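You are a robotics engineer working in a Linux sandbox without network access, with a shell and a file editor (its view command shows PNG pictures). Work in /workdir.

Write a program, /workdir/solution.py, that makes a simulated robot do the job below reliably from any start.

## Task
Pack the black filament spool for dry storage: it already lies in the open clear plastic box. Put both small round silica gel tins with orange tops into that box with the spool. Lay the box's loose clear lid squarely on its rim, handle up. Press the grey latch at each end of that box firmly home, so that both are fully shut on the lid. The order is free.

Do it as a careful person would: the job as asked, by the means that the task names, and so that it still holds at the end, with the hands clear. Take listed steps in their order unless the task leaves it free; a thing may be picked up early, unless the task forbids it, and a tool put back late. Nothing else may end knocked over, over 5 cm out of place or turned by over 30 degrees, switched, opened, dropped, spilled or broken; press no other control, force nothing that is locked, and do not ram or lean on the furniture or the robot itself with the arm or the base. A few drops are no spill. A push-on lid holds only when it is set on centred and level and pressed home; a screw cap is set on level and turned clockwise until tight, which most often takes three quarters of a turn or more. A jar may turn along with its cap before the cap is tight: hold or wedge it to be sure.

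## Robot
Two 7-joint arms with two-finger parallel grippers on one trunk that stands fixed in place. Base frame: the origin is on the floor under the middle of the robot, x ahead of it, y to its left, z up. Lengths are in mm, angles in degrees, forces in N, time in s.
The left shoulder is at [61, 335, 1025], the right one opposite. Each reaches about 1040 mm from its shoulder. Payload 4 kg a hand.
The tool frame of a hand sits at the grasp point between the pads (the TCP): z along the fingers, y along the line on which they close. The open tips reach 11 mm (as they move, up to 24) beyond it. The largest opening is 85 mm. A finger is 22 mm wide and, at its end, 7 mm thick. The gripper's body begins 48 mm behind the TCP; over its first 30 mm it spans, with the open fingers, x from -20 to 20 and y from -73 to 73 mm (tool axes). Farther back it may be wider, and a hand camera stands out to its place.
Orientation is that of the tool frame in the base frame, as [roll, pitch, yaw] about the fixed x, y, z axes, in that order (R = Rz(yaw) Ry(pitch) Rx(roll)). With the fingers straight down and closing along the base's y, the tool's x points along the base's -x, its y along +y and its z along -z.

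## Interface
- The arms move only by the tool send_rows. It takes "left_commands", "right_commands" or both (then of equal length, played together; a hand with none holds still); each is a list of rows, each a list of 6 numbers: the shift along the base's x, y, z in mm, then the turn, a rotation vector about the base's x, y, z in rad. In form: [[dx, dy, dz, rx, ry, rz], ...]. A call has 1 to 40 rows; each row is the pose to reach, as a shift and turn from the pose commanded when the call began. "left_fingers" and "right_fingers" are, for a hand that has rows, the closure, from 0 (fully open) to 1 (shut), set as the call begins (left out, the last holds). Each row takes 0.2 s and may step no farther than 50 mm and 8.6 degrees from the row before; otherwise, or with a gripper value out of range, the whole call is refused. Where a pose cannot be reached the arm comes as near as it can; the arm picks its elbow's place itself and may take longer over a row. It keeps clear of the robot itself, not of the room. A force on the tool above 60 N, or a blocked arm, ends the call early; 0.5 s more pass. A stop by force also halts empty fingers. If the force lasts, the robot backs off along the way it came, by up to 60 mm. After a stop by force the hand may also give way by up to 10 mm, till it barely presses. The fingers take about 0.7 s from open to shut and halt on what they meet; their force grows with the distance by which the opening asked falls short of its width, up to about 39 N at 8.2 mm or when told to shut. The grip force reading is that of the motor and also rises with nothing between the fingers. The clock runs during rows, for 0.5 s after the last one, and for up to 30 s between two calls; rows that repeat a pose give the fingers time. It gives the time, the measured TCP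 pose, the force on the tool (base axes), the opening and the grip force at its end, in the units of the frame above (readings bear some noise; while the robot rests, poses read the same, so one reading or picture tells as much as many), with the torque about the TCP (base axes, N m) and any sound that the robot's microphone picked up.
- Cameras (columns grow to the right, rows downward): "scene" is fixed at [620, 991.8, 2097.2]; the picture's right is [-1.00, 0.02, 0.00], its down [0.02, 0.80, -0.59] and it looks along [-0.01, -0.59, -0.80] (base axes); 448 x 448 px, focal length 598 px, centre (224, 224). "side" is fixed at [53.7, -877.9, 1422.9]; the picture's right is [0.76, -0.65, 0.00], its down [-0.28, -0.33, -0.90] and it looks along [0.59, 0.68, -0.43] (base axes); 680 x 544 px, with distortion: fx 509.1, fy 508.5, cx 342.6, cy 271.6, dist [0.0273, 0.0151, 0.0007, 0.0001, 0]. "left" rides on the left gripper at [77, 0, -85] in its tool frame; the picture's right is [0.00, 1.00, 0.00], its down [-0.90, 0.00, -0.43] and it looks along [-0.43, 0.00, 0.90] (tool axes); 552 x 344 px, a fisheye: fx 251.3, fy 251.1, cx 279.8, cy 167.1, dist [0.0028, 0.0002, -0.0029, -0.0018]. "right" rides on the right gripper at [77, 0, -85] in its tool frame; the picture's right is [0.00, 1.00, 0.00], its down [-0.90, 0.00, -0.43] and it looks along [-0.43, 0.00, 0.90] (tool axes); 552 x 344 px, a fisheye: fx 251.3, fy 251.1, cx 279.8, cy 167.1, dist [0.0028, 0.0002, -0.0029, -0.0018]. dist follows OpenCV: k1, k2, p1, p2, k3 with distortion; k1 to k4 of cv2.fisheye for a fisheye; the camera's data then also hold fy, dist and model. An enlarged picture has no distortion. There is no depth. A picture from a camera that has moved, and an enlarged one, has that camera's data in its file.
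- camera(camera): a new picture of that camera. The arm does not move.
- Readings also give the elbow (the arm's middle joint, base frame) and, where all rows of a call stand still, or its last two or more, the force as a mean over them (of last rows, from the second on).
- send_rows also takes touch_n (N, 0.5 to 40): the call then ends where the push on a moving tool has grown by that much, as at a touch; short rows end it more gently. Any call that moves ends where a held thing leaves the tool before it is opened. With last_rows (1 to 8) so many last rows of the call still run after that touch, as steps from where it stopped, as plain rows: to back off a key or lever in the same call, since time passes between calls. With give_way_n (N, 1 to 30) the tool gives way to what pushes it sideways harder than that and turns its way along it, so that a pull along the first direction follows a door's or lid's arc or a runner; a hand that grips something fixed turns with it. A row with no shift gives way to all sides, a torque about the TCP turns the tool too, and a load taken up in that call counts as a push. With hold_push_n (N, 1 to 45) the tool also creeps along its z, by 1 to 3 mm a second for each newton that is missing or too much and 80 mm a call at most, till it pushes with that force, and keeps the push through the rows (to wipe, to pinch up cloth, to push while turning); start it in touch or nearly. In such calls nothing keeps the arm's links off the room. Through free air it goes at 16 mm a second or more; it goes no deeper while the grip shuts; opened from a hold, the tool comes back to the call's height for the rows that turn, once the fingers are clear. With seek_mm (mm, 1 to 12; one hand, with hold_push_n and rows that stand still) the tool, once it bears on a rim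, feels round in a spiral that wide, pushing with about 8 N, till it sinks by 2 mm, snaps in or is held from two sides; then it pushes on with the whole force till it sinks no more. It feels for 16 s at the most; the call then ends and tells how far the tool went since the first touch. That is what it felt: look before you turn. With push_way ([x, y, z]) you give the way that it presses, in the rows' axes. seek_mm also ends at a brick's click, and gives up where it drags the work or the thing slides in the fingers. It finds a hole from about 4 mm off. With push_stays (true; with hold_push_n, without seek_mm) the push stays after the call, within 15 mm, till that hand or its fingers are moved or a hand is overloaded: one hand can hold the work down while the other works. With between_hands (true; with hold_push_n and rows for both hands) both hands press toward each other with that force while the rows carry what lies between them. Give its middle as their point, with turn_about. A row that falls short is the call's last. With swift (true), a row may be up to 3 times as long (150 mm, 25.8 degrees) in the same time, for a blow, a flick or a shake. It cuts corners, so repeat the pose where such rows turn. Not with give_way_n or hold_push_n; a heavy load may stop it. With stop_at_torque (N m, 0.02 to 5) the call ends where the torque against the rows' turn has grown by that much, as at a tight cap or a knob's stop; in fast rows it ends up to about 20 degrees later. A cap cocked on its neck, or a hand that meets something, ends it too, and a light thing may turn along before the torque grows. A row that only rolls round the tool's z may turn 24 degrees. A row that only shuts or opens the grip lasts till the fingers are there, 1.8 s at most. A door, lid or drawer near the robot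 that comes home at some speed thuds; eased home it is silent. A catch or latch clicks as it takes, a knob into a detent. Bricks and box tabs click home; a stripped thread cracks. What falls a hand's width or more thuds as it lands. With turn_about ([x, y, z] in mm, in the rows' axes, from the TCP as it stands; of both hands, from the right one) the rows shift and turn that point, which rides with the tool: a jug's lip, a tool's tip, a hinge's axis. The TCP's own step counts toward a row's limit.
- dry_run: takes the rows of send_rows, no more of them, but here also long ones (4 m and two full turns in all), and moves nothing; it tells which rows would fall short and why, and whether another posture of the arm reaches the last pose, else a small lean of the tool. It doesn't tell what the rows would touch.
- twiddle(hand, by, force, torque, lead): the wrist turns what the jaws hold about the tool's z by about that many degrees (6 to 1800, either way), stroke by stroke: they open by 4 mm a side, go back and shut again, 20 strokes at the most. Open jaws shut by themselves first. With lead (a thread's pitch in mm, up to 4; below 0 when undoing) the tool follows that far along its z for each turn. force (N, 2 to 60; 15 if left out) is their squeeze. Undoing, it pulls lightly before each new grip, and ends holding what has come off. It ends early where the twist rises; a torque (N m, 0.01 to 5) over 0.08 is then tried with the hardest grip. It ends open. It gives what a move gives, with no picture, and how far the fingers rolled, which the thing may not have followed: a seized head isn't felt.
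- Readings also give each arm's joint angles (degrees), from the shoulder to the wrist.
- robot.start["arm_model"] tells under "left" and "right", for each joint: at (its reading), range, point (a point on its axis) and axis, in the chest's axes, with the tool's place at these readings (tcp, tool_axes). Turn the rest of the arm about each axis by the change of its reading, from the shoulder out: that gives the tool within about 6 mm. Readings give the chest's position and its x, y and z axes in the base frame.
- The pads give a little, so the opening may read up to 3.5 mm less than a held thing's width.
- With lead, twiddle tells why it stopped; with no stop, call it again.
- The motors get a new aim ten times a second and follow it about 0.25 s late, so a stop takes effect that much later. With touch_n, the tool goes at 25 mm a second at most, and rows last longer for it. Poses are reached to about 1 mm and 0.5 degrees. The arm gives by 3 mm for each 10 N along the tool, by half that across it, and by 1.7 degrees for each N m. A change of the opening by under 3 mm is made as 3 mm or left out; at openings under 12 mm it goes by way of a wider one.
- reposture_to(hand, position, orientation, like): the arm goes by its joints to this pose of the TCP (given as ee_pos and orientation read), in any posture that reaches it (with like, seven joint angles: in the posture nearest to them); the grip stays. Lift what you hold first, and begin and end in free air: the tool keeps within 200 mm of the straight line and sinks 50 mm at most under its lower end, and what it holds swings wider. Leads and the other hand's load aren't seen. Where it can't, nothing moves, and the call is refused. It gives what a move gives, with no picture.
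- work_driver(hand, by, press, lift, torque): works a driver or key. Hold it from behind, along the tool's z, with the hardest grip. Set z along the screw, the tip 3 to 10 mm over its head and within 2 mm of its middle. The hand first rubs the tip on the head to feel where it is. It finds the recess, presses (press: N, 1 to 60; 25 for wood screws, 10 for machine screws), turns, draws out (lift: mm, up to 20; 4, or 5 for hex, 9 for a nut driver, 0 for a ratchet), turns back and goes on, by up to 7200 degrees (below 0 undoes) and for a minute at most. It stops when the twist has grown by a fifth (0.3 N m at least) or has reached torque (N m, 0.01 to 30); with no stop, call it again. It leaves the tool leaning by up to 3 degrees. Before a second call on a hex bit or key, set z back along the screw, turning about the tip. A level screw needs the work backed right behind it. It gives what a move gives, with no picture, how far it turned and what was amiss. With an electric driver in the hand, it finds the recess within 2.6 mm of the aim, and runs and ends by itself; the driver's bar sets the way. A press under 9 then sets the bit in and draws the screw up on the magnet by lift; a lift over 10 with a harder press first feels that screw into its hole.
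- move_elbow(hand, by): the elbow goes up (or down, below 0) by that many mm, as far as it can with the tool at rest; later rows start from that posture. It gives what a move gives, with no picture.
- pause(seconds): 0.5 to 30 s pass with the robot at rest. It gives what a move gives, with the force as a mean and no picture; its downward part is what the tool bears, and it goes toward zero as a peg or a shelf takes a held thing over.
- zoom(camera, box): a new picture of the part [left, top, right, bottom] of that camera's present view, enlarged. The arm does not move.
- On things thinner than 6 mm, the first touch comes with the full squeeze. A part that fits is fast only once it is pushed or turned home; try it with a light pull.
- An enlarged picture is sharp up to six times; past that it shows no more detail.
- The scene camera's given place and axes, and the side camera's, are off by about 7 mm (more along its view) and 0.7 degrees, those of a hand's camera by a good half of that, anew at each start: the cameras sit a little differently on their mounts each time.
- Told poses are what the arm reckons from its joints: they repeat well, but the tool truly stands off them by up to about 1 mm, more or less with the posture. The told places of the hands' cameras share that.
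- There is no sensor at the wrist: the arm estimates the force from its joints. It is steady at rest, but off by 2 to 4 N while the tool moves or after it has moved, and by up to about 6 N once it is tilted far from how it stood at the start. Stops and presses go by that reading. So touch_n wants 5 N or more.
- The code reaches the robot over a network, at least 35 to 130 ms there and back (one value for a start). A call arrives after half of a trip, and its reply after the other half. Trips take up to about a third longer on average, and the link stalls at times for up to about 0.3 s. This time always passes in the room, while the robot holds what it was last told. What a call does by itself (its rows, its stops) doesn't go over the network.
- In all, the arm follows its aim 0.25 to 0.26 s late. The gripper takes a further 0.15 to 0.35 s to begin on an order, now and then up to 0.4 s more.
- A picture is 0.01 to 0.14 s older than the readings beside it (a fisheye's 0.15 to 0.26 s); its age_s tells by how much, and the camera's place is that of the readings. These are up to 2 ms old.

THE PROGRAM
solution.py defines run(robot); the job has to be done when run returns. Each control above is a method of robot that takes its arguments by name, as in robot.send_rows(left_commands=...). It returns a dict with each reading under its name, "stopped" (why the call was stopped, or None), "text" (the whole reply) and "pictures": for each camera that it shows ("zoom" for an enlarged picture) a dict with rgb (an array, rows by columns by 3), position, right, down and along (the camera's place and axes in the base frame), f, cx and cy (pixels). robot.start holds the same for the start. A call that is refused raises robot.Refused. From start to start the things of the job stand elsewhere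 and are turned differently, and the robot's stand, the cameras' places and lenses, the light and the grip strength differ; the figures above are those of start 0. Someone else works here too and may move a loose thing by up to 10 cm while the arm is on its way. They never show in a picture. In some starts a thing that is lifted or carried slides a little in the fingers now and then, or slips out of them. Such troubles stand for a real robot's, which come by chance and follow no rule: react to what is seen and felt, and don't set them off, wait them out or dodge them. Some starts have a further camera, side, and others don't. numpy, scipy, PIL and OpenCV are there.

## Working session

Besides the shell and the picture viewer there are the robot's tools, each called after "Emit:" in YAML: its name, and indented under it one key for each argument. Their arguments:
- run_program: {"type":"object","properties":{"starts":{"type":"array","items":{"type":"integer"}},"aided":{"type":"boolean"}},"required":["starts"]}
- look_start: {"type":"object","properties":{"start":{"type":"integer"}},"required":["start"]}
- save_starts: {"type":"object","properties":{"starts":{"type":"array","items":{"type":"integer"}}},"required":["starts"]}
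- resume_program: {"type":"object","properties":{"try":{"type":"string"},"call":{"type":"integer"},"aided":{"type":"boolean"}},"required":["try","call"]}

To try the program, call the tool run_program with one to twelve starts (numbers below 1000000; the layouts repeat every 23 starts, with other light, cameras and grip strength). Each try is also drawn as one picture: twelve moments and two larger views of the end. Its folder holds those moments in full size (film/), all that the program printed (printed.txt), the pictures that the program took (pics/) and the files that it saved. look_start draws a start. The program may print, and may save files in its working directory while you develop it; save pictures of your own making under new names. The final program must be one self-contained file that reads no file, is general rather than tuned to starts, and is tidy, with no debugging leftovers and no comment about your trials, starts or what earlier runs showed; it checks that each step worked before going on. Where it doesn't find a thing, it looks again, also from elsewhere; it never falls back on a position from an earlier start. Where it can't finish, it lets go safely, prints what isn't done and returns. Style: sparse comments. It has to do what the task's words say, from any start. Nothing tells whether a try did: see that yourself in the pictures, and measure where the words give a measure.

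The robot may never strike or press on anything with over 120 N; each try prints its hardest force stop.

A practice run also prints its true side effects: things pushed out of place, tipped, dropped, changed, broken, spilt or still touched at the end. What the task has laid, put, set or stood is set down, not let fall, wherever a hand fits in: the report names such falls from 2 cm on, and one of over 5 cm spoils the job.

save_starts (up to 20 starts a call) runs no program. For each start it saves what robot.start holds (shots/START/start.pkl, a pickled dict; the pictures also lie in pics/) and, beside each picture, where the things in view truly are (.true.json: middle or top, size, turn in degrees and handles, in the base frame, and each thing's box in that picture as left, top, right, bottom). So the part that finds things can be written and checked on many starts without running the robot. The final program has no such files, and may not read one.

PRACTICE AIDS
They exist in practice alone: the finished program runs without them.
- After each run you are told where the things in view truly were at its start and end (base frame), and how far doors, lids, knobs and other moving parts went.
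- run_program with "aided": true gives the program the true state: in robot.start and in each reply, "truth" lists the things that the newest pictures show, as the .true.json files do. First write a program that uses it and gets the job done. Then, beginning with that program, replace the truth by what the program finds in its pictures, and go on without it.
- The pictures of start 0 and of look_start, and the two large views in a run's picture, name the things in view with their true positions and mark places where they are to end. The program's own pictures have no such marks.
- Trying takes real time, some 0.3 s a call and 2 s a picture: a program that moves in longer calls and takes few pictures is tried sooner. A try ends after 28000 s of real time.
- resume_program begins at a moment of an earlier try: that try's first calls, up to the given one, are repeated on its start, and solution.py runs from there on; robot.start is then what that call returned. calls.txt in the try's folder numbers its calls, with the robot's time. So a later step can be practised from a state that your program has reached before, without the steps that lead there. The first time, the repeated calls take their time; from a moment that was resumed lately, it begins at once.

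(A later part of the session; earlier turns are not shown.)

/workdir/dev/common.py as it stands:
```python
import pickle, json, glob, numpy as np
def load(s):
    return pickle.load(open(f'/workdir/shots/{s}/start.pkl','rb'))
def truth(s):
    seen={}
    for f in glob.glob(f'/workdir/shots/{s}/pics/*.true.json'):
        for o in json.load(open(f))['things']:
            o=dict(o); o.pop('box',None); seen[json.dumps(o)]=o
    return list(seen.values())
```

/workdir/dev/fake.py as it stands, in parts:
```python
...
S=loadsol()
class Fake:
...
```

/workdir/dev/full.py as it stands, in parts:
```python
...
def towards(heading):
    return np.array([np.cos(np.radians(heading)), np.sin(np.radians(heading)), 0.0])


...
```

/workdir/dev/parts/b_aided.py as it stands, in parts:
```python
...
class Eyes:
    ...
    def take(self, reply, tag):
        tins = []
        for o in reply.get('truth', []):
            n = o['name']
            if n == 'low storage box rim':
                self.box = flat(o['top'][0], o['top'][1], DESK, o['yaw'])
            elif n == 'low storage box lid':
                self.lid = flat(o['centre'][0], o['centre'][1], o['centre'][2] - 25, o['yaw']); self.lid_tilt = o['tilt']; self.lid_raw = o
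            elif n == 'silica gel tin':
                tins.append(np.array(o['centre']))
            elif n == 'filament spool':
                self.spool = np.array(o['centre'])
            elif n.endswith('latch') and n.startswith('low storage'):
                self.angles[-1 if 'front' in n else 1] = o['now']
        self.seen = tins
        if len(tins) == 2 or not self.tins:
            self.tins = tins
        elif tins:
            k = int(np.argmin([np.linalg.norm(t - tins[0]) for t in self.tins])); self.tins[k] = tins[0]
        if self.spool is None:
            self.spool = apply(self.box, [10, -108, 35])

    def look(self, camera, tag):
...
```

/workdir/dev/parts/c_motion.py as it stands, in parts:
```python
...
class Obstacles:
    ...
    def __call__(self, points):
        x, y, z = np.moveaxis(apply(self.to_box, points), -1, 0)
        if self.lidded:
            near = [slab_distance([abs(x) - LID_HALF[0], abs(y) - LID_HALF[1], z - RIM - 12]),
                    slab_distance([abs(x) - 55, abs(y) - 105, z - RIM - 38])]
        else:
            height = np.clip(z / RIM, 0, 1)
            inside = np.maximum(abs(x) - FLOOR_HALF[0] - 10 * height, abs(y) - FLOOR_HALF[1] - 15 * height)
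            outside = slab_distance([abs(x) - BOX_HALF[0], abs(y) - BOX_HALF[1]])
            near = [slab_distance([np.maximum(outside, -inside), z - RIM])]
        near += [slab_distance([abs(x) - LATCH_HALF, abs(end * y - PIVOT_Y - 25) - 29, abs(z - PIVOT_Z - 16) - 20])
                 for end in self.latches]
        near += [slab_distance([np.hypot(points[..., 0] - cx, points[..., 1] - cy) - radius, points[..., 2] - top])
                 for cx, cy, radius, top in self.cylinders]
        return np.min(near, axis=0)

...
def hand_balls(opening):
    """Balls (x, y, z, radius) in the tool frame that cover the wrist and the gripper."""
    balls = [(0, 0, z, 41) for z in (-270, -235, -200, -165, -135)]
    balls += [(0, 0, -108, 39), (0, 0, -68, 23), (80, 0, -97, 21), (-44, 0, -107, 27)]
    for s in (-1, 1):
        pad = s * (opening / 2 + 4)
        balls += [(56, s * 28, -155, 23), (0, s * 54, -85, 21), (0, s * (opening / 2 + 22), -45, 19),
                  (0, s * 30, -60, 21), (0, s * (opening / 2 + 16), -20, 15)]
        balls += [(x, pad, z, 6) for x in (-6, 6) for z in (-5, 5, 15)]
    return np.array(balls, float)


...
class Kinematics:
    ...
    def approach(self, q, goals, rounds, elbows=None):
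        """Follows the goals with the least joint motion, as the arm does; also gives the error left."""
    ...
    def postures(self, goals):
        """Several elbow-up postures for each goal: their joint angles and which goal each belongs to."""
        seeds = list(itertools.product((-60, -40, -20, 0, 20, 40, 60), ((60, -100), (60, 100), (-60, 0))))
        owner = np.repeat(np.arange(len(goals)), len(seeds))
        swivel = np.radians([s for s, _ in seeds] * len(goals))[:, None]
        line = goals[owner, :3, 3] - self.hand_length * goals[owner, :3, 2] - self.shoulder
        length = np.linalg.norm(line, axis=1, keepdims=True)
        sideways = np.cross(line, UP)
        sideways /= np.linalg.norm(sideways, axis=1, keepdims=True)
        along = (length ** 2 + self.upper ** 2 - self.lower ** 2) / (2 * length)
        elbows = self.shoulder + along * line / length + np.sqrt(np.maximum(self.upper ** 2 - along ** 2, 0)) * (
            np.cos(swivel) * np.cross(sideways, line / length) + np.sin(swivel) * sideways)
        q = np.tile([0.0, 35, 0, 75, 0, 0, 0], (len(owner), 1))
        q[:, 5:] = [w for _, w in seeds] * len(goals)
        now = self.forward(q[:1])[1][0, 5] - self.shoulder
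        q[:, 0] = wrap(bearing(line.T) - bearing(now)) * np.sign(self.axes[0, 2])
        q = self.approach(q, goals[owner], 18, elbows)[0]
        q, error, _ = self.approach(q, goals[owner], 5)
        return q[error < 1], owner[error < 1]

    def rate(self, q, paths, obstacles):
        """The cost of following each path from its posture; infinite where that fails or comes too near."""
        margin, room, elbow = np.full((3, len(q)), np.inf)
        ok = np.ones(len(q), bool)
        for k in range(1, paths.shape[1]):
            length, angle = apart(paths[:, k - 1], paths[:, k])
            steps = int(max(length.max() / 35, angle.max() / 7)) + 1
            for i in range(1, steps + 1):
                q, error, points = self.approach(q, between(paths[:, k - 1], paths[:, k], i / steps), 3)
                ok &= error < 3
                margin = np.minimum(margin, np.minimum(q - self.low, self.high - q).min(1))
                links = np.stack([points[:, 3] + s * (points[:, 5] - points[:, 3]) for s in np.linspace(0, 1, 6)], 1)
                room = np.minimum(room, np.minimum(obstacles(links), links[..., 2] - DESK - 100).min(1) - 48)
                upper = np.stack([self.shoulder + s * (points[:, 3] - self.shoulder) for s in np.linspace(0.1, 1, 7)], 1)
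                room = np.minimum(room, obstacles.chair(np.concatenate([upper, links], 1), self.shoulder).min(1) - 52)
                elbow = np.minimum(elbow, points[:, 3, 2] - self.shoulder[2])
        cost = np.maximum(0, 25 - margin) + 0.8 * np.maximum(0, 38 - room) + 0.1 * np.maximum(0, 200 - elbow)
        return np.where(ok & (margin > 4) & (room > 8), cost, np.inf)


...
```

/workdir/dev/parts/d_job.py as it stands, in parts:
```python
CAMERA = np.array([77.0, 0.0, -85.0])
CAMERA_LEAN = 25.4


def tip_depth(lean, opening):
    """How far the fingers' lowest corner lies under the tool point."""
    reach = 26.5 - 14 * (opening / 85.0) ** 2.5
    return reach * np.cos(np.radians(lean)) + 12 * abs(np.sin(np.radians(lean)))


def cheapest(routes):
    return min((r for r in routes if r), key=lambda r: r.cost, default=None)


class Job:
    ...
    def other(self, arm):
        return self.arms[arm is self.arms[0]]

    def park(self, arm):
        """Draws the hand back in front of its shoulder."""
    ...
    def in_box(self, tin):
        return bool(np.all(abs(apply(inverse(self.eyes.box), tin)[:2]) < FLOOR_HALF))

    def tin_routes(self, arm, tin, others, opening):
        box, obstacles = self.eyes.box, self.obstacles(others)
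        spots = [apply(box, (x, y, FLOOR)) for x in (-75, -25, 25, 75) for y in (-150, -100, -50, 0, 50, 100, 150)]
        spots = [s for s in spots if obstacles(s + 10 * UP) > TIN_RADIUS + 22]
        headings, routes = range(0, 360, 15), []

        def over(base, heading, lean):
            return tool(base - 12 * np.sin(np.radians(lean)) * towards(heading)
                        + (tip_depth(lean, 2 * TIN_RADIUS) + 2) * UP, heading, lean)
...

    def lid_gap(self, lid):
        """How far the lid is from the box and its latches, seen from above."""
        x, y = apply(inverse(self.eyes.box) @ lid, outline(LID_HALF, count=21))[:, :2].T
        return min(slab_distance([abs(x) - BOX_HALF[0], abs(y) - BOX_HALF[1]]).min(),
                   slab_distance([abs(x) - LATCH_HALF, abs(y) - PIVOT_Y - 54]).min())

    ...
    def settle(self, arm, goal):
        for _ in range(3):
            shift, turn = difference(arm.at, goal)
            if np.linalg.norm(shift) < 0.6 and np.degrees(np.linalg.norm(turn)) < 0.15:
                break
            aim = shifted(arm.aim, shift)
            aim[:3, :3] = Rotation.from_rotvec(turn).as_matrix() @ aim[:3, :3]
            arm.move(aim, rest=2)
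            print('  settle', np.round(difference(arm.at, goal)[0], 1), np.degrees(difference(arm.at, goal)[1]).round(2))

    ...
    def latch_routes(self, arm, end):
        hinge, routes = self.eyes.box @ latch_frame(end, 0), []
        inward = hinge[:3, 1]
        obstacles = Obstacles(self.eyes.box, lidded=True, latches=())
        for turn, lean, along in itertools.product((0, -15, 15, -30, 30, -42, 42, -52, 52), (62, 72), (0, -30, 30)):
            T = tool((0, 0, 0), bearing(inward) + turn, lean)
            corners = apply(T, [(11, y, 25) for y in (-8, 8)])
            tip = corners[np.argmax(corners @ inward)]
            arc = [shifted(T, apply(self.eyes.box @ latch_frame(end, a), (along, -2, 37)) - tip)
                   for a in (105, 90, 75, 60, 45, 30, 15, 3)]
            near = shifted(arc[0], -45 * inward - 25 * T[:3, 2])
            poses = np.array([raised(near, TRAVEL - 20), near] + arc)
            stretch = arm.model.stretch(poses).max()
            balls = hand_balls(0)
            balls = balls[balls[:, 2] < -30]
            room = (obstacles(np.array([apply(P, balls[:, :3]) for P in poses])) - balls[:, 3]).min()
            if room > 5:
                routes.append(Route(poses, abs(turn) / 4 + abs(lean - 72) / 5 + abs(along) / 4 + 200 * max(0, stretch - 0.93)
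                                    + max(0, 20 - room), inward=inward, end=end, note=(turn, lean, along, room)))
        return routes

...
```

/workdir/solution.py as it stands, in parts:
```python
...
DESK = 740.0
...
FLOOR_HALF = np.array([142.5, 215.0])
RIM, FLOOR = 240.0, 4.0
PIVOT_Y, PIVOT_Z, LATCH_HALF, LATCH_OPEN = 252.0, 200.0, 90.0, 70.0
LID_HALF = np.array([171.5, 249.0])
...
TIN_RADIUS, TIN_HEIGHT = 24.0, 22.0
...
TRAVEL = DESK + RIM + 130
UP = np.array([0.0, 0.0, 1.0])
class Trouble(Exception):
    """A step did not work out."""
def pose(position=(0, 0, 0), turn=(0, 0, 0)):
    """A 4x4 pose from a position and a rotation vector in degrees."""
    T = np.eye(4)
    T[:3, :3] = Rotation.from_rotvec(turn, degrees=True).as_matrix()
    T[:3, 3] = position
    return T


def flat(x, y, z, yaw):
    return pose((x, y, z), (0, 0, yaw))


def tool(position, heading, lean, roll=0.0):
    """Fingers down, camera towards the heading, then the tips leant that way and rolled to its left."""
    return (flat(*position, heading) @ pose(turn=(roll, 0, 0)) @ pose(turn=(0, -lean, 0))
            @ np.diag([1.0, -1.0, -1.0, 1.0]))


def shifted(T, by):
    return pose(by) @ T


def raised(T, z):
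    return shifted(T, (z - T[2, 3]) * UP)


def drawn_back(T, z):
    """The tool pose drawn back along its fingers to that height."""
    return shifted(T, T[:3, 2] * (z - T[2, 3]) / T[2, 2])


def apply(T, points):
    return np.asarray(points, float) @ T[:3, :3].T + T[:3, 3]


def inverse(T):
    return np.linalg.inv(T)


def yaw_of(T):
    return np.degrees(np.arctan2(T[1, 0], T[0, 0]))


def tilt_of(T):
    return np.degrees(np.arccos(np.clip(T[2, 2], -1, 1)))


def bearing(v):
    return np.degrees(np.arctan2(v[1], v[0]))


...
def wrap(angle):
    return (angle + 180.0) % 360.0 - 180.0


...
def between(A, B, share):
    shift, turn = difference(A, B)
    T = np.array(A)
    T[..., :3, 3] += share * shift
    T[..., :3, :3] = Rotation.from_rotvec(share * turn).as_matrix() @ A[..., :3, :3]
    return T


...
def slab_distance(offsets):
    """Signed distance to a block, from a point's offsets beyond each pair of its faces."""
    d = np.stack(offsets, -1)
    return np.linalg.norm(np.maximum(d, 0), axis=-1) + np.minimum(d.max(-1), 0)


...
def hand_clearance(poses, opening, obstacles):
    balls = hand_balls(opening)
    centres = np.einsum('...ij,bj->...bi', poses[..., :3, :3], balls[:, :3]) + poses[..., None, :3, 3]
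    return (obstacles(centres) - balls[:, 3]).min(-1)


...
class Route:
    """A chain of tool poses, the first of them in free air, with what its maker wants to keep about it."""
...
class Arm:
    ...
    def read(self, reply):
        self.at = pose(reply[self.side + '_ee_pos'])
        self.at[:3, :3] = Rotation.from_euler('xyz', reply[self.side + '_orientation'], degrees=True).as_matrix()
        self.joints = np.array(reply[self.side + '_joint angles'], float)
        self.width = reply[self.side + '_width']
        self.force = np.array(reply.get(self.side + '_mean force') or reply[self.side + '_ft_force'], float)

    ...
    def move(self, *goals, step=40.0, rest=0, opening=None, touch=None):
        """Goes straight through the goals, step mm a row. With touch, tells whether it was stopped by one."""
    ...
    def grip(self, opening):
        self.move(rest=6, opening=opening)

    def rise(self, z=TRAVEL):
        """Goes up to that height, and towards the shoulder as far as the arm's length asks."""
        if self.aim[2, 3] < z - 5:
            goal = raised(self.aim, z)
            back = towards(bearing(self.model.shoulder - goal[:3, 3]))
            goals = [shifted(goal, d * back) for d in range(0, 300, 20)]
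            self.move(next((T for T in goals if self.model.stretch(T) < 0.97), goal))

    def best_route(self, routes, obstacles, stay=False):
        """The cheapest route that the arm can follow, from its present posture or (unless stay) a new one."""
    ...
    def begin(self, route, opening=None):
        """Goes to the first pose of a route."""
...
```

```bash
cd /workdir/dev; python3 - <<'E'
p='parts/d_job.py'; s=open(p).read()
a=s.index('    def tin_routes('); b=s.index('    def lid_gap(')
s=s[:a]+'''    def tin_routes(self, arm, tin, others, spots):
        """Ways to carry the tin to one of the spots, each given with a cost of its own."""
        obstacles, headings, routes = self.obstacles(others), np.arange(0, 360, 15), []
        foot, line = tin - TIN_HEIGHT / 2 * UP, bearing(tin - arm.model.shoulder)

        def grips(bases, lean, way, opening, wanted):
            offset = (-12 * np.sin(np.radians(lean)), 0, tip_depth(lean, 2 * TIN_RADIUS) + 2)
            turned = np.array([flat(0, 0, 0, h) @ tool(offset, 0, lean) for h in headings])
            poses = np.array([pose(base) for base in bases])[:, None] @ turned
            column = np.repeat(poses[:, :, None], 10, 2)
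            ways = np.array([way(T, T[2, 3] + 1)[:3, 3] - T[:3, 3] for T in turned])
            column[..., :3, 3] += ways[:, None] * np.linspace(0, TRAVEL - 30 - poses[0, 0, 2, 3], 10)[:, None]
            room = hand_clearance(column, opening, obstacles).min(-1)
            stretch = abs(arm.model.stretch(column) - 0.68).max(-1)
            costs = 1.5 * np.maximum(0, wanted - room) + 200 * np.maximum(0, stretch - 0.24)
            return poses, np.where((room > 6) & (stretch < 0.305), costs, np.inf)

        for lean in (0, 10, 20, 30, 40, -10, -20):
            (picks,), (pick_costs,) = grips([foot], lean, raised, TIN_OPENING, 20)
            if not np.isfinite(pick_costs).any():
                continue
            places, place_costs = grips([s for s, _ in spots], lean, drawn_back, TIN_RELEASE, 25)
            place_costs += np.array([cost for _, cost in spots])[:, None]
            for pick, heading, cost in zip(picks, headings, pick_costs):
                costs = cost + place_costs + abs(wrap(headings - heading)) / 20
                if np.isfinite(costs.min()):
                    place = places[np.unravel_index(costs.argmin(), costs.shape)]
                    high = DESK + RIM + 70 if self.in_box(place[:3, 3]) else pick[2, 3] + 35
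                    routes.append(Route([raised(pick, TRAVEL - 30), shifted(pick, 60 * UP), pick, raised(pick, high),
                                         drawn_back(place, high), place, drawn_back(place, TRAVEL - 30)],
                                        costs.min() + abs(wrap(heading - line)) / 25 + abs(lean - 15) / 5))
        return routes

    def tin_plan(self, tin, others, spots):
        obstacles = self.obstacles(others)
        spots = [(s, cost) for s, cost in spots if obstacles(s + 10 * UP) > TIN_RADIUS + 20]
        return cheapest(arm.best_route(self.tin_routes(arm, tin, others, spots), obstacles) for arm in self.arms if spots)

    def tin_route(self, tin, others):
        """Into the box; failing that, along the desk to a place from which there is a way into it."""
        box = self.eyes.box
        grid = [apply(box, (x, y, FLOOR)) for x in range(-75, 101, 25) for y in range(-150, 151, 25)]
        spots = [(s, 0 if any(map(self.in_box, others)) else 20 - np.linalg.norm(s - self.eyes.spool) / 12) for s in grid]
        route = self.tin_plan(tin, others, spots)
        x, y, _ = apply(inverse(box), tin)
        for along in (-150, 150, -220, 220, -300, 300):
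            if route:
                break
            stop = apply(box, (x, y + along, 0))
            if slab_distance(abs(apply(inverse(self.eyes.lid), stop)[:2]) - LID_HALF) > 60:
                onward = self.tin_plan(stop + TIN_HEIGHT / 2 * UP, others, spots)
                route = onward and onward.cost < 60 and self.tin_plan(tin, others, [(stop, 0)])
        return route

    def put_tin(self, index):
        eyes = self.eyes
        route = self.tin_route(eyes.tins[index], [t for k, t in enumerate(eyes.tins) if k != index])
        if not route:
            raise Trouble('no way to reach a tin')
        arm = route.arm
        print('tin route', arm.side, route.cost, route.posture, [(T[:3, 3].round().tolist(), round(yaw_of(T)), round(180 - tilt_of(T))) for T in route.poses[[2, 5]]])
        self.park(self.other(arm))
        arm.rise()
        was = eyes.tins[index].copy()
        arm.begin(route, TIN_OPENING)
        eyes.look(arm.side, 'tin_high')
        if np.linalg.norm(eyes.tins[index] - was) > 6:
            raise Trouble('the tin was moved')
        _, near, pick, up, across, place, out = route.poses
        arm.move(near, rest=2)
        eyes.look(arm.side, 'tin_near')
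        if np.linalg.norm(eyes.tins[index] - was) > 6:
            raise Trouble('the tin was moved')
        arm.move(pick, step=10, touch=12)
        arm.grip(0)
        print('grip', arm.width, arm.at[:3, 3], arm.force)
        if abs(arm.width - 47) > 4:
            arm.grip(TIN_OPENING)
            raise Trouble('missed the tin')
        try:
            arm.move(shifted(pick, 15 * UP), step=8, rest=2)
            eyes.look(arm.side, 'tin_held')
            arm.move(up, across, step=30, rest=2)
            eyes.look(arm.side, 'tin_across')
            print('across', arm.width)
            arm.move(drawn_back(place, place[2, 3] + 25), step=30, rest=2)
            eyes.look(arm.side, 'tin_low')
            arm.move(place, step=5, touch=8)
        except Trouble:
            print('width', arm.width, arm.at[:3, 3])
            eyes.look(arm.side, 'tin_lost')
            raise
        print('placed', arm.width, arm.at[:3, 3], arm.force)
        arm.grip(TIN_RELEASE)
        arm.move(drawn_back(place, place[2, 3] + 90), step=25, rest=2)
        eyes.look(arm.side, 'tin_placed')
        arm.move(out, rest=2)
        eyes.look(arm.side, 'tin_out')
        if not self.in_box(eyes.tins[index]):
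            raise Trouble('not in the box yet')

'''+s[b:]
s=s.replace("CAMERA_LEAN = 25.4\n","CAMERA_LEAN = 25.4\nTIN_OPENING, TIN_RELEASE = 74, 62\n")
s=s.replace("        for _ in range(3):\n            try:\n                return step","        for _ in range(5):\n            try:\n                return step")
open(p,'w').write(s)
p='parts/b_aided.py'; s=open(p).read()
s=s.replace('''        if len(tins) == 2 or not self.tins:
            self.tins = tins
''','''        if not self.tins:
            self.tins = tins
        elif len(tins) == 2:
            self.tins = min((tins, tins[::-1]), key=lambda o: min(np.linalg.norm(a - b) for a, b in zip(o, self.tins)))
''')
open(p,'w').write(s)
E
cd ..; cat dev/parts/{a_geom,b_aided,c_motion,d_job}.py > solution.py; cd dev;  python3 fake.py 0 4 9 11 14 1 10 19 2>&1 | grep '===\|route\|TROU\|joints\|Error\|cpu'| cut -c1-150
```

```text
===== 0
tin route left 8.586396193580779 None [([580.0, 491.0, 768.0], 15, 20), ([821.0, 224.0, 772.0], 15, 20)]
tin route left 15.768997929258301 None [([576.0, 278.0, 768.0], -30, 30), ([870.0, 178.0, 772.0], -30, 30)]
lid route right 51.902003275644276 None 40 0 [[620.0, -441.0, 1090.0], [680.0, -441.0, 838.0], [680.0, -441.0, 783.0], [680.0, -441.0, 805.0], [660.0,
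latch route left 1 43.21371334892211 (52, 62, 0, np.float64(18.983697528479397)) [  -1.98   57.55   74.32   68.64 -115.48  101.6    97.4 ]
  joints [  -1.   69.   69.   78. -122.  100.  112.] [ 455.  346. 1170.]
latch route right -1 15.025883515856801 (-30, 72, 0, np.float64(41.5322089393693)) [-18.98  48.94   1.71  62.68 -77.6   75.06 108.29]
  joints [-20.  61.  -0.  69. -82.  71. 127.] [ 404. -461. 1229.]
cpu 3.9756946563720703 robot 150.59999999999985
===== 4
tin route left 9.60857504249184 None [([93.0, 660.0, 767.0], 75, 10), ([372.0, 586.0, 771.0], 75, 10)]
TROUBLE no way to reach a tin
TROUBLE no way to reach a tin
TROUBLE no way to reach a tin
TROUBLE no way to reach a tin
TROUBLE no way to reach a tin
lid route left 9.647296396883497 None 35 0 [[769.0, 73.0, 1090.0], [794.0, 97.0, 839.0], [794.0, 97.0, 784.0], [794.0, 97.0, 806.0], [792.0, 82.0, 806
latch route left 1 21.261359848270608 (52, 62, 0, np.float64(18.983697528479453)) None
  joints [-84.  44.  33. 105. -78.  91. 149.] [  84.  624. 1325.]
latch route right -1 34.27870791222526 (-52, 72, -30, np.float64(17.117525707465852)) None
  joints [ 25.  71.  -3.  44. -83.  52. 108.] [ 423. -167. 1162.]
cpu 27.42153239250183 robot 111.40000000000104
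===== 9
tin route left 9.589423452175897 None [([93.0, 660.0, 767.0], 75, 10), ([372.0, 586.0, 771.0], 75, 10)]
TROUBLE no way to reach a tin
TROUBLE no way to reach a tin
TROUBLE no way to reach a tin
TROUBLE no way to reach a tin
TROUBLE no way to reach a tin
lid route left 9.656463319534142 None 35 0 [[769.0, 73.0, 1090.0], [794.0, 97.0, 839.0], [794.0, 97.0, 784.0], [794.0, 97.0, 806.0], [792.0, 82.0, 806
latch route left 1 21.501703996528526 (52, 62, 0, np.float64(18.983697528479453)) None
  joints [-84.  44.  33. 105. -78.  91. 149.] [  84.  624. 1325.]
latch route right -1 34.23272622020126 (-52, 72, -30, np.float64(17.117525707465852)) None
  joints [ 25.  71.  -3.  44. -83.  52. 108.] [ 423. -167. 1162.]
cpu 32.14684772491455 robot 111.40000000000104
===== 11
TROUBLE no way to reach a tin
TROUBLE no way to reach a tin
TROUBLE no way to reach a tin
TROUBLE no way to reach a tin
TROUBLE no way to reach a tin
tin route left 22.843966207678196 None [([140.0, 609.0, 767.0], 135, 10), ([372.0, 586.0, 771.0], 75, 10)]
lid route left 10.728990306305828 None 35 0 [[769.0, 73.0, 1090.0], [794.0, 97.0, 839.0], [794.0, 97.0, 784.0], [794.0, 97.0, 806.0], [792.0, 82.0, 80
latch route left 1 30.02582677170859 (52, 62, 0, np.float64(18.983697528479453)) [-79.06  30.09  39.91  96.21 -73.11  98.5  128.64]
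  joints [-82.  45.  36. 105. -79.  93. 150.] [  95.  628. 1319.]
latch route right -1 34.76277812280489 (-52, 72, -30, np.float64(17.117525707465852)) None
  joints [ 22.  71. -10.  44. -76.  49. 108.] [ 431. -186. 1163.]
cpu 36.97501230239868 robot 115.60000000000103
===== 14
tin route left 9.635361704716576 None [([93.0, 660.0, 767.0], 75, 10), ([372.0, 586.0, 771.0], 75, 10)]
tin route right 25.3485312379734 None [([240.0, 504.0, 767.0], 75, 40), ([344.0, 398.0, 767.0], 60, 40)]
TROUBLE not in the box yet
tin route left 41.9434047755447 [  98.08   13.58   88.86  111.53   26.72   76.34 -106.77] [([348.0, 397.0, 767.0], 90, 40), ([426.0, 700.0, 771.0], 10
lid route left 6.60801920310287 None 35 0 [[769.0, 73.0, 1090.0], [794.0, 97.0, 839.0], [794.0, 97.0, 784.0], [794.0, 97.0, 806.0], [792.0, 82.0, 806.
latch route left 1 29.76047310292855 (52, 62, 0, np.float64(18.983697528479453)) [-79.15  30.02  39.68  96.24 -73.03  98.35 128.6 ]
  joints [-82.  45.  36. 105. -79.  93. 150.] [  95.  628. 1320.]
latch route right -1 41.338645165954595 (-52, 72, -30, np.float64(17.117525707465852)) [ 26.17  61.54   2.02  35.74 -75.03  57.39  87.12]
  joints [ 24.  71.  -4.  44. -82.  52. 108.] [ 426. -173. 1162.]
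cpu 4.783280849456787 robot 167.7999999999995
===== 1
tin route left 6.121220305621938 None [([528.0, 451.0, 767.0], -30, 10), ([723.0, 201.0, 771.0], -30, 10)]
tin route left 28.114120712068605 None [([533.0, 298.0, 768.0], -30, 30), ([820.0, 178.0, 772.0], -30, 30)]
lid route right 11.702316152956014 None 40 0 [[558.0, -443.0, 1090.0], [617.0, -443.0, 838.0], [617.0, -443.0, 783.0], [617.0, -443.0, 805.0], [597.0,
latch route left 1 40.216330394895145 (52, 62, 0, np.float64(18.983697528479397)) [ -5.37  45.56  57.39  78.96 -98.3   93.52 108.01]
  joints [  -7.   57.   52.   88. -106.   92.  125.] [ 412.  381. 1250.]
latch route right -1 13.144356563800544 (-15, 62, 0, np.float64(49.46719598375445)) [-18.69  53.63   2.24  43.48 -63.4   91.27  98.72]
  joints [-19.  61.   2.  55. -64.  82. 116.] [ 406. -455. 1229.]
cpu 4.008078575134277 robot 148.99999999999994
===== 10
tin route left 8.498587827673735 None [([573.0, 529.0, 768.0], 30, 20), ([821.0, 274.0, 772.0], 15, 20)]
tin route left 25.006264318624186 None [([583.0, 315.0, 768.0], -30, 30), ([870.0, 228.0, 772.0], -30, 30)]
lid route right 33.269328634489156 None 45 0 [[570.0, -387.0, 1090.0], [630.0, -387.0, 838.0], [630.0, -387.0, 783.0], [630.0, -387.0, 805.0], [610.0,
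TROUBLE the latches are out of reach
TROUBLE the latches are out of reach
TROUBLE the latches are out of reach
TROUBLE the latches are out of reach
TROUBLE the latches are out of reach
cpu 5.626882791519165 robot 121.60000000000119
===== 19
tin route left 6.554074602935254 None [([528.0, 451.0, 767.0], -30, 10), ([723.0, 201.0, 771.0], -30, 10)]
tin route left 33.148575725574545 None [([537.0, 305.0, 768.0], -30, 30), ([820.0, 178.0, 772.0], -30, 30)]
lid route right 12.025194212314108 None 35 0 [[570.0, -443.0, 1090.0], [630.0, -443.0, 839.0], [630.0, -443.0, 784.0], [630.0, -443.0, 806.0], [610.0,
latch route left 1 40.25662497107963 (52, 62, 0, np.float64(18.983697528479397)) [ -5.38  45.51  57.23  79.02 -98.22  93.38 108.06]
  joints [  -7.   57.   52.   88. -106.   92.  125.] [ 412.  381. 1250.]
latch route right -1 13.104216619187495 (-15, 62, 0, np.float64(49.46719598375445)) [-18.72  53.7    2.24  43.38 -63.39  91.32  98.71]
  joints [-19.  61.   2.  55. -64.  82. 116.] [ 406. -455. 1229.]
cpu 3.7044737339019775 robot 147.60000000000002
```

```bash
cd /workdir/dev; sed -i 's/itertools.product((0, -15, 15, -30, 30, -42, 42, -52, 52), (62, 72), (0, -30, 30))/itertools.product((0, -15, 15, -30, 30, -42, 42, -52, 52, -62, 62), (56, 64, 72), (0, -35, 35))/' parts/d_job.py; sed -i 's/(-60, -40, -20, 0, 20, 40, 60), ((60/range(-75, 76, 25), ((60/' parts/c_motion.py
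cd ..; cat dev/parts/{a_geom,b_aided,c_motion,d_job}.py > solution.py; cd dev; cat > t_tin3.py <<'E'
import sys, numpy as np, time
from fake import *
np.set_printoptions(suppress=True,precision=2,linewidth=220)
f=Fake(int(sys.argv[1])); J=S.Job(f); k=int(sys.argv[2]); tin=J.eyes.tins[k]; box=J.eyes.box; print(tin, S.apply(S.inverse(box),tin))
x,y,_=S.apply(S.inverse(box),tin)
spots=[(S.apply(box,(x,y,4)),0) for x in range(-75, 101, 25) for y in range(-150, 151, 25)]
for yy in (100,50,0,-50,-100,-150,-200,-250,-290):
    stop=S.apply(box,(x,yy,0))
    on=J.tin_plan(stop+11*S.UP,[],spots); 
    rs=J.tin_routes(J.arms[1],tin,[],[(stop,0)])
    r=J.tin_plan(tin,[],[(stop,0)])
    print(yy,on and (on.arm.side,round(on.cost)),len(rs),r and (r.arm.side,round(r.cost)))
E
for a in "4 1" "9 1" "11 0"; do python3 t_tin3.py $a; done; python3 fake.py 0 10 8 2>&1 | grep '===\|latch route\|TROU\|joints\|Error\|cpu'| cut -c1-150
```

```text
[195. 559. 751.] [-217.08  207.18   11.  ]
100 None 0 None
50 None 0 None
0 ('left', 46) 0 None
-50 ('left', 36) 0 None
-100 ('left', 25) 0 None
-150 ('left', 18) 0 None
-200 ('left', 18) 0 None
-250 ('left', 16) 0 None
-290 ('left', 8) 0 None
[276. 491. 751.] [-207.89  101.82   11.  ]
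100 None 2 None
50 None 2 None
0 None 2 None
-50 ('left', 50) 2 None
-100 ('left', 38) 2 None
-150 ('left', 26) 2 None
-200 ('left', 20) 2 None
-250 ('left', 17) 2 None
-290 ('left', 6) 2 ('right', 31)
[226. 539. 751.] [-209.3   171.12   11.  ]
100 None 0 None
50 None 0 None
0 None 0 None
-50 ('left', 49) 0 None
-100 ('left', 35) 0 None
-150 ('left', 24) 0 None
-200 ('left', 17) 0 None
-250 ('left', 16) 0 None
-290 ('left', 6) 0 None
===== 0
latch route left 1 35.703079019743235 (62, 56, 0, np.float64(9.834166177802647)) [   4.96   48.46   69.03   76.24 -100.86   85.7    94.21]
  joints [   4.   59.   63.   87. -111.   83.  111.] [ 423.  313. 1237.]
latch route right -1 15.025883515856801 (-30, 72, 0, np.float64(41.5322089393693)) [-18.98  48.94   1.71  62.68 -77.6   75.06 108.29]
  joints [-20.  61.  -0.  69. -82.  71. 127.] [ 404. -461. 1229.]
cpu 3.783369302749634 robot 150.19999999999987
===== 10
latch route left 1 46.736711120421326 (62, 56, 0, np.float64(9.834166177802647)) [  -2.68   50.77   67.47   69.88 -101.79   88.88   93.46]
  joints [  -3.   61.   62.   81. -110.   86.  110.] [ 430.  358. 1224.]
latch route right -1 15.092815442055127 (-30, 72, 0, np.float64(41.5322089393693)) [-14.46  46.87   1.61  66.98 -79.64  70.48 109.62]
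  joints [-16.  59.  -1.  73. -85.  67. 129.] [ 405. -434. 1242.]
cpu 4.156731367111206 robot 160.9999999999996
===== 8
latch route left 1 38.0390106501771 (62, 56, 0, np.float64(9.834166177802647)) [ -0.35  47.35  70.76  80.02 -99.68  92.56 100.17]
  joints [  -2.   58.   64.   90. -109.   90.  117.] [ 419.  351. 1243.]
latch route right -1 12.809184263737194 (-15, 64, 0, np.float64(49.97108880704245)) [-14.95  51.22   1.89  50.28 -65.71  86.27 100.96]
  joints [-15.  60.   1.  60. -68.  78. 118.] [ 410. -430. 1235.]
cpu 4.260252237319946 robot 151.19999999999982
```

```bash
cd /workdir/dev; python3 - <<'E'
p='parts/c_motion.py'; s=open(p).read()
a=s.index('        if self.lidded:\n            near = [slab'); b=s.index('        near += [slab_distance([abs(x) - LATCH_HALF')
s=s[:a]+'''        height = np.clip(z / RIM, 0, 1)
        wall = np.maximum(abs(x) - FLOOR_HALF[0] - 14 * height, abs(y) - FLOOR_HALF[1] - 19 * height)
        if self.lidded:
            near = [slab_distance([wall - 4, z - RIM]), slab_distance([abs(x) - 55, abs(y) - 105, abs(z - RIM) - 38]),
                    slab_distance([abs(x) - LID_HALF[0], abs(y) - LID_HALF[1], abs(z - RIM + 5) - 17])]
        else:
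            near = [slab_distance([abs(wall) - 4, z - RIM]), slab_distance([abs(wall - 3) - 7, abs(z - RIM + 11) - 11])]
'''+s[b:]
s=s.replace("(-44, 0, -107, 27)]","(-42, 0, -96, 19), (-42, 0, -119, 19)]")
open(p,'w').write(s)
p='parts/d_job.py'; s=open(p).read()
a=s.index('    def tin_routes('); b=s.index('    def tin_plan(')
s=s[:a]+'''    def tin_routes(self, arm, tin, others, spots):
        """Ways to carry the tin to one of the spots, each given with a cost of its own."""
        obstacles, routes = self.obstacles(others), []
        line = bearing(tin - arm.model.shoulder)

        def grip(lean):
            return tool((-12 * np.sin(np.radians(lean)), 0, tip_depth(lean, 2 * TIN_RADIUS) + 2), 0, lean)

        def shafts(bases, headings, T, slant, opening, wanted):
            """The grip at each base and heading, and the cost of going out: slant mm along the fingers, then up."""
            turns = np.array([flat(0, 0, 0, h) for h in headings])
            rises = np.r_[0, 20, np.linspace(45, TRAVEL - 30 - bases[0][2] - T[2, 3], 10)]
            shaft = np.array([raised(drawn_back(T, T[2, 3] + min(z, slant)), T[2, 3] + z) for z in rises])
            poses = np.array([pose(base) for base in bases])[:, None, None] @ (turns[:, None] @ shaft)
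            room = hand_clearance(poses, opening, obstacles).min(-1)
            stretch = abs(arm.model.stretch(poses) - 0.68).max(-1)
            costs = 1.5 * np.maximum(0, wanted - room) + 200 * np.maximum(0, stretch - 0.24)
            return poses[:, :, 0], np.where((room > 6) & (stretch < 0.305), costs, np.inf)

        fine, coarse = np.arange(0, 360, 7.5), np.arange(0, 360, 15)
        for lean in (0, 10, 20, 30, 40, 50, 58, -10, -20):
            starts = [(slant, *shafts([tin - TIN_HEIGHT / 2 * UP], fine, grip(lean), slant, TIN_OPENING, 20))
                      for slant in (0, 70)]
            if not any(np.isfinite(costs).any() for _, _, costs in starts):
                continue
            tip = max(0, lean - 38) * self.in_box(spots[0][0])
            setting = pose((TIN_RADIUS, 0, 0), (0, tip, 0)) @ pose((-TIN_RADIUS, 0, 0)) @ grip(lean)
            places, place_costs = shafts([s for s, _ in spots], coarse, setting, np.inf, TIN_RELEASE, 25)
            place_costs += np.array([cost for _, cost in spots])[:, None]
            for slant, (picks,), (pick_costs,) in starts:
                for pick, heading, cost in zip(picks, fine, pick_costs):
                    costs = cost + place_costs + abs(wrap(coarse - heading)) / 20
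                    if np.isfinite(costs.min()):
                        place = places[np.unravel_index(costs.argmin(), costs.shape)]
                        near = raised(drawn_back(pick, pick[2, 3] + slant), pick[2, 3] + 70)
                        high = DESK + RIM + 70 if self.in_box(place[:3, 3]) else near[2, 3]
                        routes.append(Route([raised(near, TRAVEL - 30), near, pick, near, raised(near, high),
                                             drawn_back(place, high), place, drawn_back(place, TRAVEL - 30)],
                                            costs.min() + abs(wrap(heading - line)) / 25 + abs(lean - 15) / 5
                                            + slant / 20 + tip / 2))
        return routes

'''+s[b:]
s=s.replace("route.poses[[2, 5]]","route.poses[[2, 6]]").replace("_, near, pick, up, across, place, out = route.poses","_, near, pick, _, up, across, place, out = route.poses")
s=s.replace("arm.move(shifted(pick, 15 * UP), step=8, rest=2)","arm.move(between(pick, near, 0.2), step=8, rest=2)").replace("arm.move(up, across, step=30, rest=2)","arm.move(near, up, across, step=30, rest=2)")
open(p,'w').write(s)
E
cd ..; cat dev/parts/{a_geom,b_aided,c_motion,d_job}.py > solution.py; cd dev;  python3 fake.py 0 4 9 11 14 1 10 19 2>&1 | grep '===\|tin route\|TROU\|Error\|cpu'| cut -c1-190
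```

```text
===== 0
tin route left 9.267702447077001 None [([580.0, 491.0, 768.0], 15, 20), ([821.0, 224.0, 772.0], 15, 20)]
tin route left 13.578448638036534 None [([576.0, 278.0, 768.0], -30, 30), ([870.0, 178.0, 772.0], -30, 30)]
cpu 6.077396392822266 robot 150.99999999999983
===== 4
tin route left 10.443624312428213 None [([93.0, 660.0, 767.0], 75, 10), ([372.0, 586.0, 771.0], 75, 10)]
tin route left 65.6302399046923 None [([189.0, 561.0, 768.0], -22, 30), ([489.0, 671.0, 772.0], 15, 30)]
cpu 5.477669954299927 robot 135.40000000000086
===== 9
tin route left 10.639262589266767 None [([93.0, 660.0, 767.0], 75, 10), ([372.0, 586.0, 771.0], 75, 10)]
tin route left 57.323491389345776 [  36.77   17.04    4.01  108.62 -145.37 -101.34   34.36] [([279.0, 481.0, 764.0], 105, 58), ([424.0, 672.0, 779.0], 105, 38)]
cpu 5.973292827606201 robot 146.39999999999995
===== 11
tin route right 17.14490024214338 None [([225.0, 530.0, 766.0], 83, 50), ([332.0, 424.0, 766.0], 90, 50)]
TROUBLE not in the box yet
tin route left 36.45348392229165 [  37.47   15.25    2.73  103.63 -145.7   -97.93   41.12] [([333.0, 424.0, 766.0], 98, 50), ([442.0, 722.0, 776.0], 90, 38)]
tin route left 24.30938386881224 [-86.82   5.24   4.94  98.19 -15.81  89.6  131.21] [([138.0, 610.0, 768.0], -38, 20), ([439.0, 587.0, 772.0], -45, 20)]
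cpu 11.627461671829224 robot 171.99999999999892
===== 14
tin route left 10.09053653507046 None [([93.0, 660.0, 767.0], 75, 10), ([372.0, 586.0, 771.0], 75, 10)]
tin route left 59.51142867406607 [  30.07   16.23    2.84  109.75 -146.5  -102.05   32.7 ] [([246.0, 502.0, 764.0], 112, 58), ([389.0, 672.0, 779.0], 120, 38)]
cpu 5.6477954387664795 robot 146.79999999999993
===== 1
tin route left 6.234110615380757 None [([528.0, 451.0, 767.0], -15, 10), ([723.0, 201.0, 771.0], -15, 10)]
tin route left 14.840907143717601 None [([534.0, 299.0, 768.0], -45, 30), ([795.0, 178.0, 772.0], -30, 30)]
cpu 7.702584505081177 robot 150.59999999999985
===== 10
tin route left 9.035418401981076 None [([573.0, 530.0, 768.0], 15, 20), ([821.0, 274.0, 772.0], 15, 20)]
tin route left 18.821859524017334 None [([583.0, 308.0, 768.0], 38, 30), ([870.0, 228.0, 772.0], -30, 30)]
cpu 6.836850166320801 robot 163.19999999999953
===== 19
tin route left 6.230297826468534 None [([528.0, 450.0, 767.0], -8, 10), ([723.0, 201.0, 771.0], -15, 10)]
tin route left 17.100193913836847 None [([538.0, 306.0, 768.0], -45, 30), ([795.0, 178.0, 772.0], -30, 30)]
cpu 8.122924327850342 robot 149.19999999999993
```

```bash
cd /workdir/dev; cat > t_tin2.py <<'E'
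import sys, numpy as np, time
from fake import *
np.set_printoptions(suppress=True,precision=2,linewidth=220)
f=Fake(int(sys.argv[1])); J=S.Job(f); k=int(sys.argv[2]); arm=J.arms[0]; tin=J.eyes.tins[k]; print(tin, S.apply(S.inverse(J.eyes.box),tin))
ob=J.obstacles([]); away=-J.eyes.box[:3,0]
for op in (74,66):
  for lean in (0,5,10,20,30,40,50,58,65):
    out=[]
    for h in range(-180,180,5):
        T=S.tool(tin-11*S.UP-12*np.sin(np.radians(lean))*S.towards(h)+(S.tip_depth(lean,48)+2)*S.UP,h,lean)
        col=np.array([S.raised(S.drawn_back(T,T[2,3]+min(z,70)),T[2,3]+z) for z in np.linspace(0,310,30)])
        rr=S.hand_clearance(col,op,ob); r=rr.min(); st=arm.model.stretch(col).min()
        if r>0 and st>0.35: out.append(f'{h}:{r:.0f}({rr.argmin()})/{st:.3f}')
    print(op,lean,' '.join(out))
E
python3 t_tin2.py 11 0; python3 t_tin2.py 4 1;
```

```text
[226. 539. 751.] [-209.3   171.12   11.  ]
74 0 
74 5 
74 10 
74 20 
74 30 
74 40 -20:2(0)/0.377 -15:7(0)/0.355
74 50 -25:0(0)/0.434 -20:6(0)/0.410 -15:11(0)/0.386 -10:16(0)/0.360 110:6(0)/0.356 115:0(0)/0.381
74 58 -25:2(0)/0.467 -20:8(0)/0.442 -15:13(0)/0.417 -10:18(0)/0.391 -5:20(0)/0.365 105:13(0)/0.360 110:8(0)/0.386 115:2(0)/0.412
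74 65 -25:4(0)/0.497 -20:10(0)/0.473 -15:15(0)/0.448 -10:19(0)/0.422 -5:21(0)/0.396 0:23(0)/0.370 100:19(0)/0.365 105:15(0)/0.391 110:10(0)/0.417 115:4(0)/0.443
66 0 
66 5 
66 10 
66 20 
66 30 -20:2(0)/0.354
66 40 -25:1(0)/0.399 -20:6(0)/0.377 -15:11(0)/0.355 115:1(0)/0.350
66 50 -25:4(0)/0.434 -20:9(0)/0.410 -15:15(0)/0.386 -10:19(0)/0.360 110:9(0)/0.356 115:4(0)/0.381
66 58 -30:0(0)/0.491 -25:6(0)/0.467 -20:12(0)/0.442 -15:17(0)/0.417 -10:21(0)/0.391 -5:24(0)/0.365 105:17(0)/0.360 110:12(0)/0.386 115:6(0)/0.412 120:0(0)/0.437
66 65 -30:2(0)/0.521 -25:7(0)/0.497 -20:13(0)/0.473 -15:18(0)/0.448 -10:22(0)/0.422 -5:24(0)/0.396 0:26(0)/0.370 100:22(0)/0.365 105:18(0)/0.391 110:13(0)/0.417 115:7(0)/0.443 120:2(0)/0.468
[195. 559. 751.] [-217.08  207.18   11.  ]
74 0 
74 5 
74 10 
74 20 -25:1(18)/0.379 -20:4(18)/0.366 -15:8(18)/0.353
74 30 -35:2(0)/0.434 -30:6(0)/0.418 -25:9(0)/0.401 -20:12(0)/0.384 -15:15(0)/0.366
74 40 -40:2(0)/0.491 -35:4(0)/0.472 -30:7(0)/0.453 -25:10(0)/0.433 -20:14(0)/0.412 -15:17(0)/0.391 -10:21(0)/0.369
74 50 -45:0(0)/0.554 -40:3(0)/0.534 -35:5(0)/0.514 -30:8(0)/0.493 -25:12(0)/0.471 -20:16(0)/0.449 -15:20(0)/0.425 -10:24(0)/0.401 -5:28(0)/0.376 0:30(0)/0.351 120:3(0)/0.367
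74 58 -45:1(0)/0.590 -40:3(0)/0.570 -35:6(0)/0.550 -30:10(0)/0.528 -25:14(0)/0.505 -20:17(0)/0.482 -15:21(0)/0.457 -10:26(0)/0.432 -5:28(0)/0.407 0:30(0)/0.381 5:33(0)/0.355 115:10(0)/0.372 120:4(0)/0.398
74 65 -45:1(0)/0.622 -40:4(0)/0.602 -35:8(0)/0.581 -30:12(0)/0.559 -25:16(0)/0.536 -20:19(0)/0.512 -15:22(0)/0.488 -10:27(0)/0.463 -5:29(0)/0.438 0:31(0)/0.412 5:33(0)/0.386 10:35(0)/0.360 105:22(0)/0.351 110:18(0)/0.377 115:11(0)/0.403 120:6(0)/0.429 125:0(0)/0.455
66 0 
66 5 
66 10 
66 20 -25:2(18)/0.379 -20:6(0)/0.366 -15:10(0)/0.353
66 30 -35:1(0)/0.434 -30:6(0)/0.418 -25:9(0)/0.401 -20:13(0)/0.384 -15:16(0)/0.366
66 40 -45:1(0)/0.508 -40:6(0)/0.491 -35:8(0)/0.472 -30:11(0)/0.453 -25:14(0)/0.433 -20:17(0)/0.412 -15:21(0)/0.391 -10:25(0)/0.369
66 50 -50:2(1)/0.572 -45:4(0)/0.554 -40:7(0)/0.534 -35:9(0)/0.514 -30:12(0)/0.493 -25:16(0)/0.471 -20:19(0)/0.449 -15:23(0)/0.425 -10:27(0)/0.401 -5:31(0)/0.376 0:33(0)/0.351 120:7(0)/0.367
66 58 -55:1(0)/0.627 -50:2(0)/0.609 -45:5(0)/0.590 -40:7(0)/0.570 -35:10(0)/0.550 -30:13(0)/0.528 -25:17(0)/0.505 -20:21(0)/0.482 -15:25(0)/0.457 -10:29(0)/0.432 -5:31(0)/0.407 0:33(0)/0.381 5:35(0)/0.355 115:14(0)/0.372 120:8(0)/0.398 125:3(0)/0.424
66 65 -55:0(0)/0.659 -50:2(0)/0.641 -45:5(0)/0.622 -40:7(0)/0.602 -35:11(0)/0.581 -30:14(0)/0.559 -25:18(0)/0.536 -20:22(0)/0.512 -15:26(0)/0.488 -10:30(0)/0.463 -5:32(0)/0.438 0:33(0)/0.412 5:36(0)/0.386 10:38(0)/0.360 105:26(0)/0.351 110:21(0)/0.377 115:15(0)/0.403 120:9(0)/0.429 125:4(0)/0.455
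```

```bash
cd /workdir/dev; sed -i 's/tip = max(0, lean - 38)/tip = max(0, lean - 30)/; s/+ slant \/ 20 + tip \/ 2))/+ slant \/ 20 + tip \/ 4))/' parts/d_job.py; python3 - <<'E'
p='parts/c_motion.py'; s=open(p).read()
s=s.replace('''                elbow = np.minimum(elbow,''','''                twin = np.linalg.norm(links[..., :2] - self.shoulder[:2] * (1, -1), axis=-1).min(1)
                room = np.minimum(room, twin - 200)
                elbow = np.minimum(elbow,''')
open(p,'w').write(s)
E
cd ..; cat dev/parts/{a_geom,b_aided,c_motion,d_job}.py > solution.py; cd dev;  python3 fake.py 4 9 11 14 2>&1 | grep '===\|tin route\|TROU\|Error\|cpu'| cut -c1-190
```

```text
===== 4
tin route left 10.443624312428213 None [([93.0, 660.0, 767.0], 75, 10), ([372.0, 586.0, 771.0], 75, 10)]
tin route left 59.61767342904024 [ -47.25   18.35   79.45  106.73  144.43 -107.4   -24.59] [([188.0, 562.0, 767.0], -22, 40), ([475.0, 654.0, 777.0], 15, 30)]
cpu 5.651088237762451 robot 145.20000000000002
===== 9
tin route left 10.639262589266767 None [([93.0, 660.0, 767.0], 75, 10), ([372.0, 586.0, 771.0], 75, 10)]
tin route left 54.323491389345776 [  36.77   17.04    4.01  108.62 -145.37 -101.34   34.36] [([279.0, 481.0, 764.0], 105, 58), ([405.0, 660.0, 782.0], 105, 30)]
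cpu 5.747145891189575 robot 145.6
===== 11
tin route right 59.48360618659774 None [([227.0, 529.0, 764.0], 98, 58), ([332.0, 423.0, 764.0], 90, 58)]
TROUBLE not in the box yet
tin route left 35.52198625127589 [  37.47   15.25    2.73  103.63 -145.7   -97.93   41.12] [([333.0, 424.0, 766.0], 98, 50), ([424.0, 709.0, 780.0], 105, 30)]
tin route left 24.40938386881224 [-86.82   5.24   4.94  98.19 -15.81  89.6  131.21] [([138.0, 610.0, 768.0], -38, 20), ([439.0, 587.0, 772.0], -45, 20)]
cpu 11.747400999069214 robot 170.799999999999
===== 14
tin route left 10.09053653507046 None [([93.0, 660.0, 767.0], 75, 10), ([372.0, 586.0, 771.0], 75, 10)]
tin route left 56.51142867406607 [  30.07   16.23    2.84  109.75 -146.5  -102.05   32.7 ] [([246.0, 502.0, 764.0], 112, 58), ([369.0, 659.0, 782.0], 120, 30)]
cpu 5.511240482330322 robot 145.79999999999998
```

```bash
cd /workdir/dev; cat > t_tin.py <<'E'
import sys, numpy as np, time
from fake import *
np.set_printoptions(suppress=True,precision=2,linewidth=200)
f=Fake(int(sys.argv[1])); J=S.Job(f); k=int(sys.argv[2]); arm=J.arms[0]; box=J.eyes.box
others=[J.eyes.tins[1-k]]; ob=J.obstacles(others)
spots=[(S.apply(box,(x,y,4)),0) for x in range(-75, 101, 25) for y in range(-150, 151, 25)]
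spots=[(s,c) for s,c in spots if ob(s+10*S.UP)>44]
rs=J.tin_routes(arm,J.eyes.tins[k],others,spots); print(len(rs))
for r in sorted(rs,key=lambda r:r.cost)[:12]:
    print(round(r.cost,1),arm.model.stretch(r.poses),r.poses[[2,6],:3,3].round().tolist(),[round(S.yaw_of(T)) for T in r.poses[[2,6]]],round(180-S.tilt_of(r.poses[2])))
    q,o=arm.model.postures(r.poses[:1])
    for qq in q[::2]:
        qq=qq[None]; out=[]
        for a,b in zip(r.poses,r.poses[1:]):
            for i in range(1,11): qq,e,_=arm.model.approach(qq,S.between(a,b,i/10)[None],3)
            out.append(qq[0].round().astype(int).tolist() if e[0]<3 else 'X')
        print('   ',out[1],out[3],out[4],out[5])
    break
E
python3 t_tin.py 11 0
```

```text
3
43.0 [0.54 0.45 0.38 0.45 0.52 0.54 0.54 0.57] [[216.0, 540.0, 764.0], [482.0, 656.0, 782.0]] [-8, 15] 58
    X [-148, 17, -22, 118, -33, 91, 145] [-120, -1, -55, 114, -31, 50, 67] [-63, 44, -24, 116, 1, -3, 33]
    X [-148, 17, -22, 118, -33, 91, 145] [-120, -1, -55, 114, -31, 50, 67] [-63, 44, -24, 116, 1, -3, 33]
```

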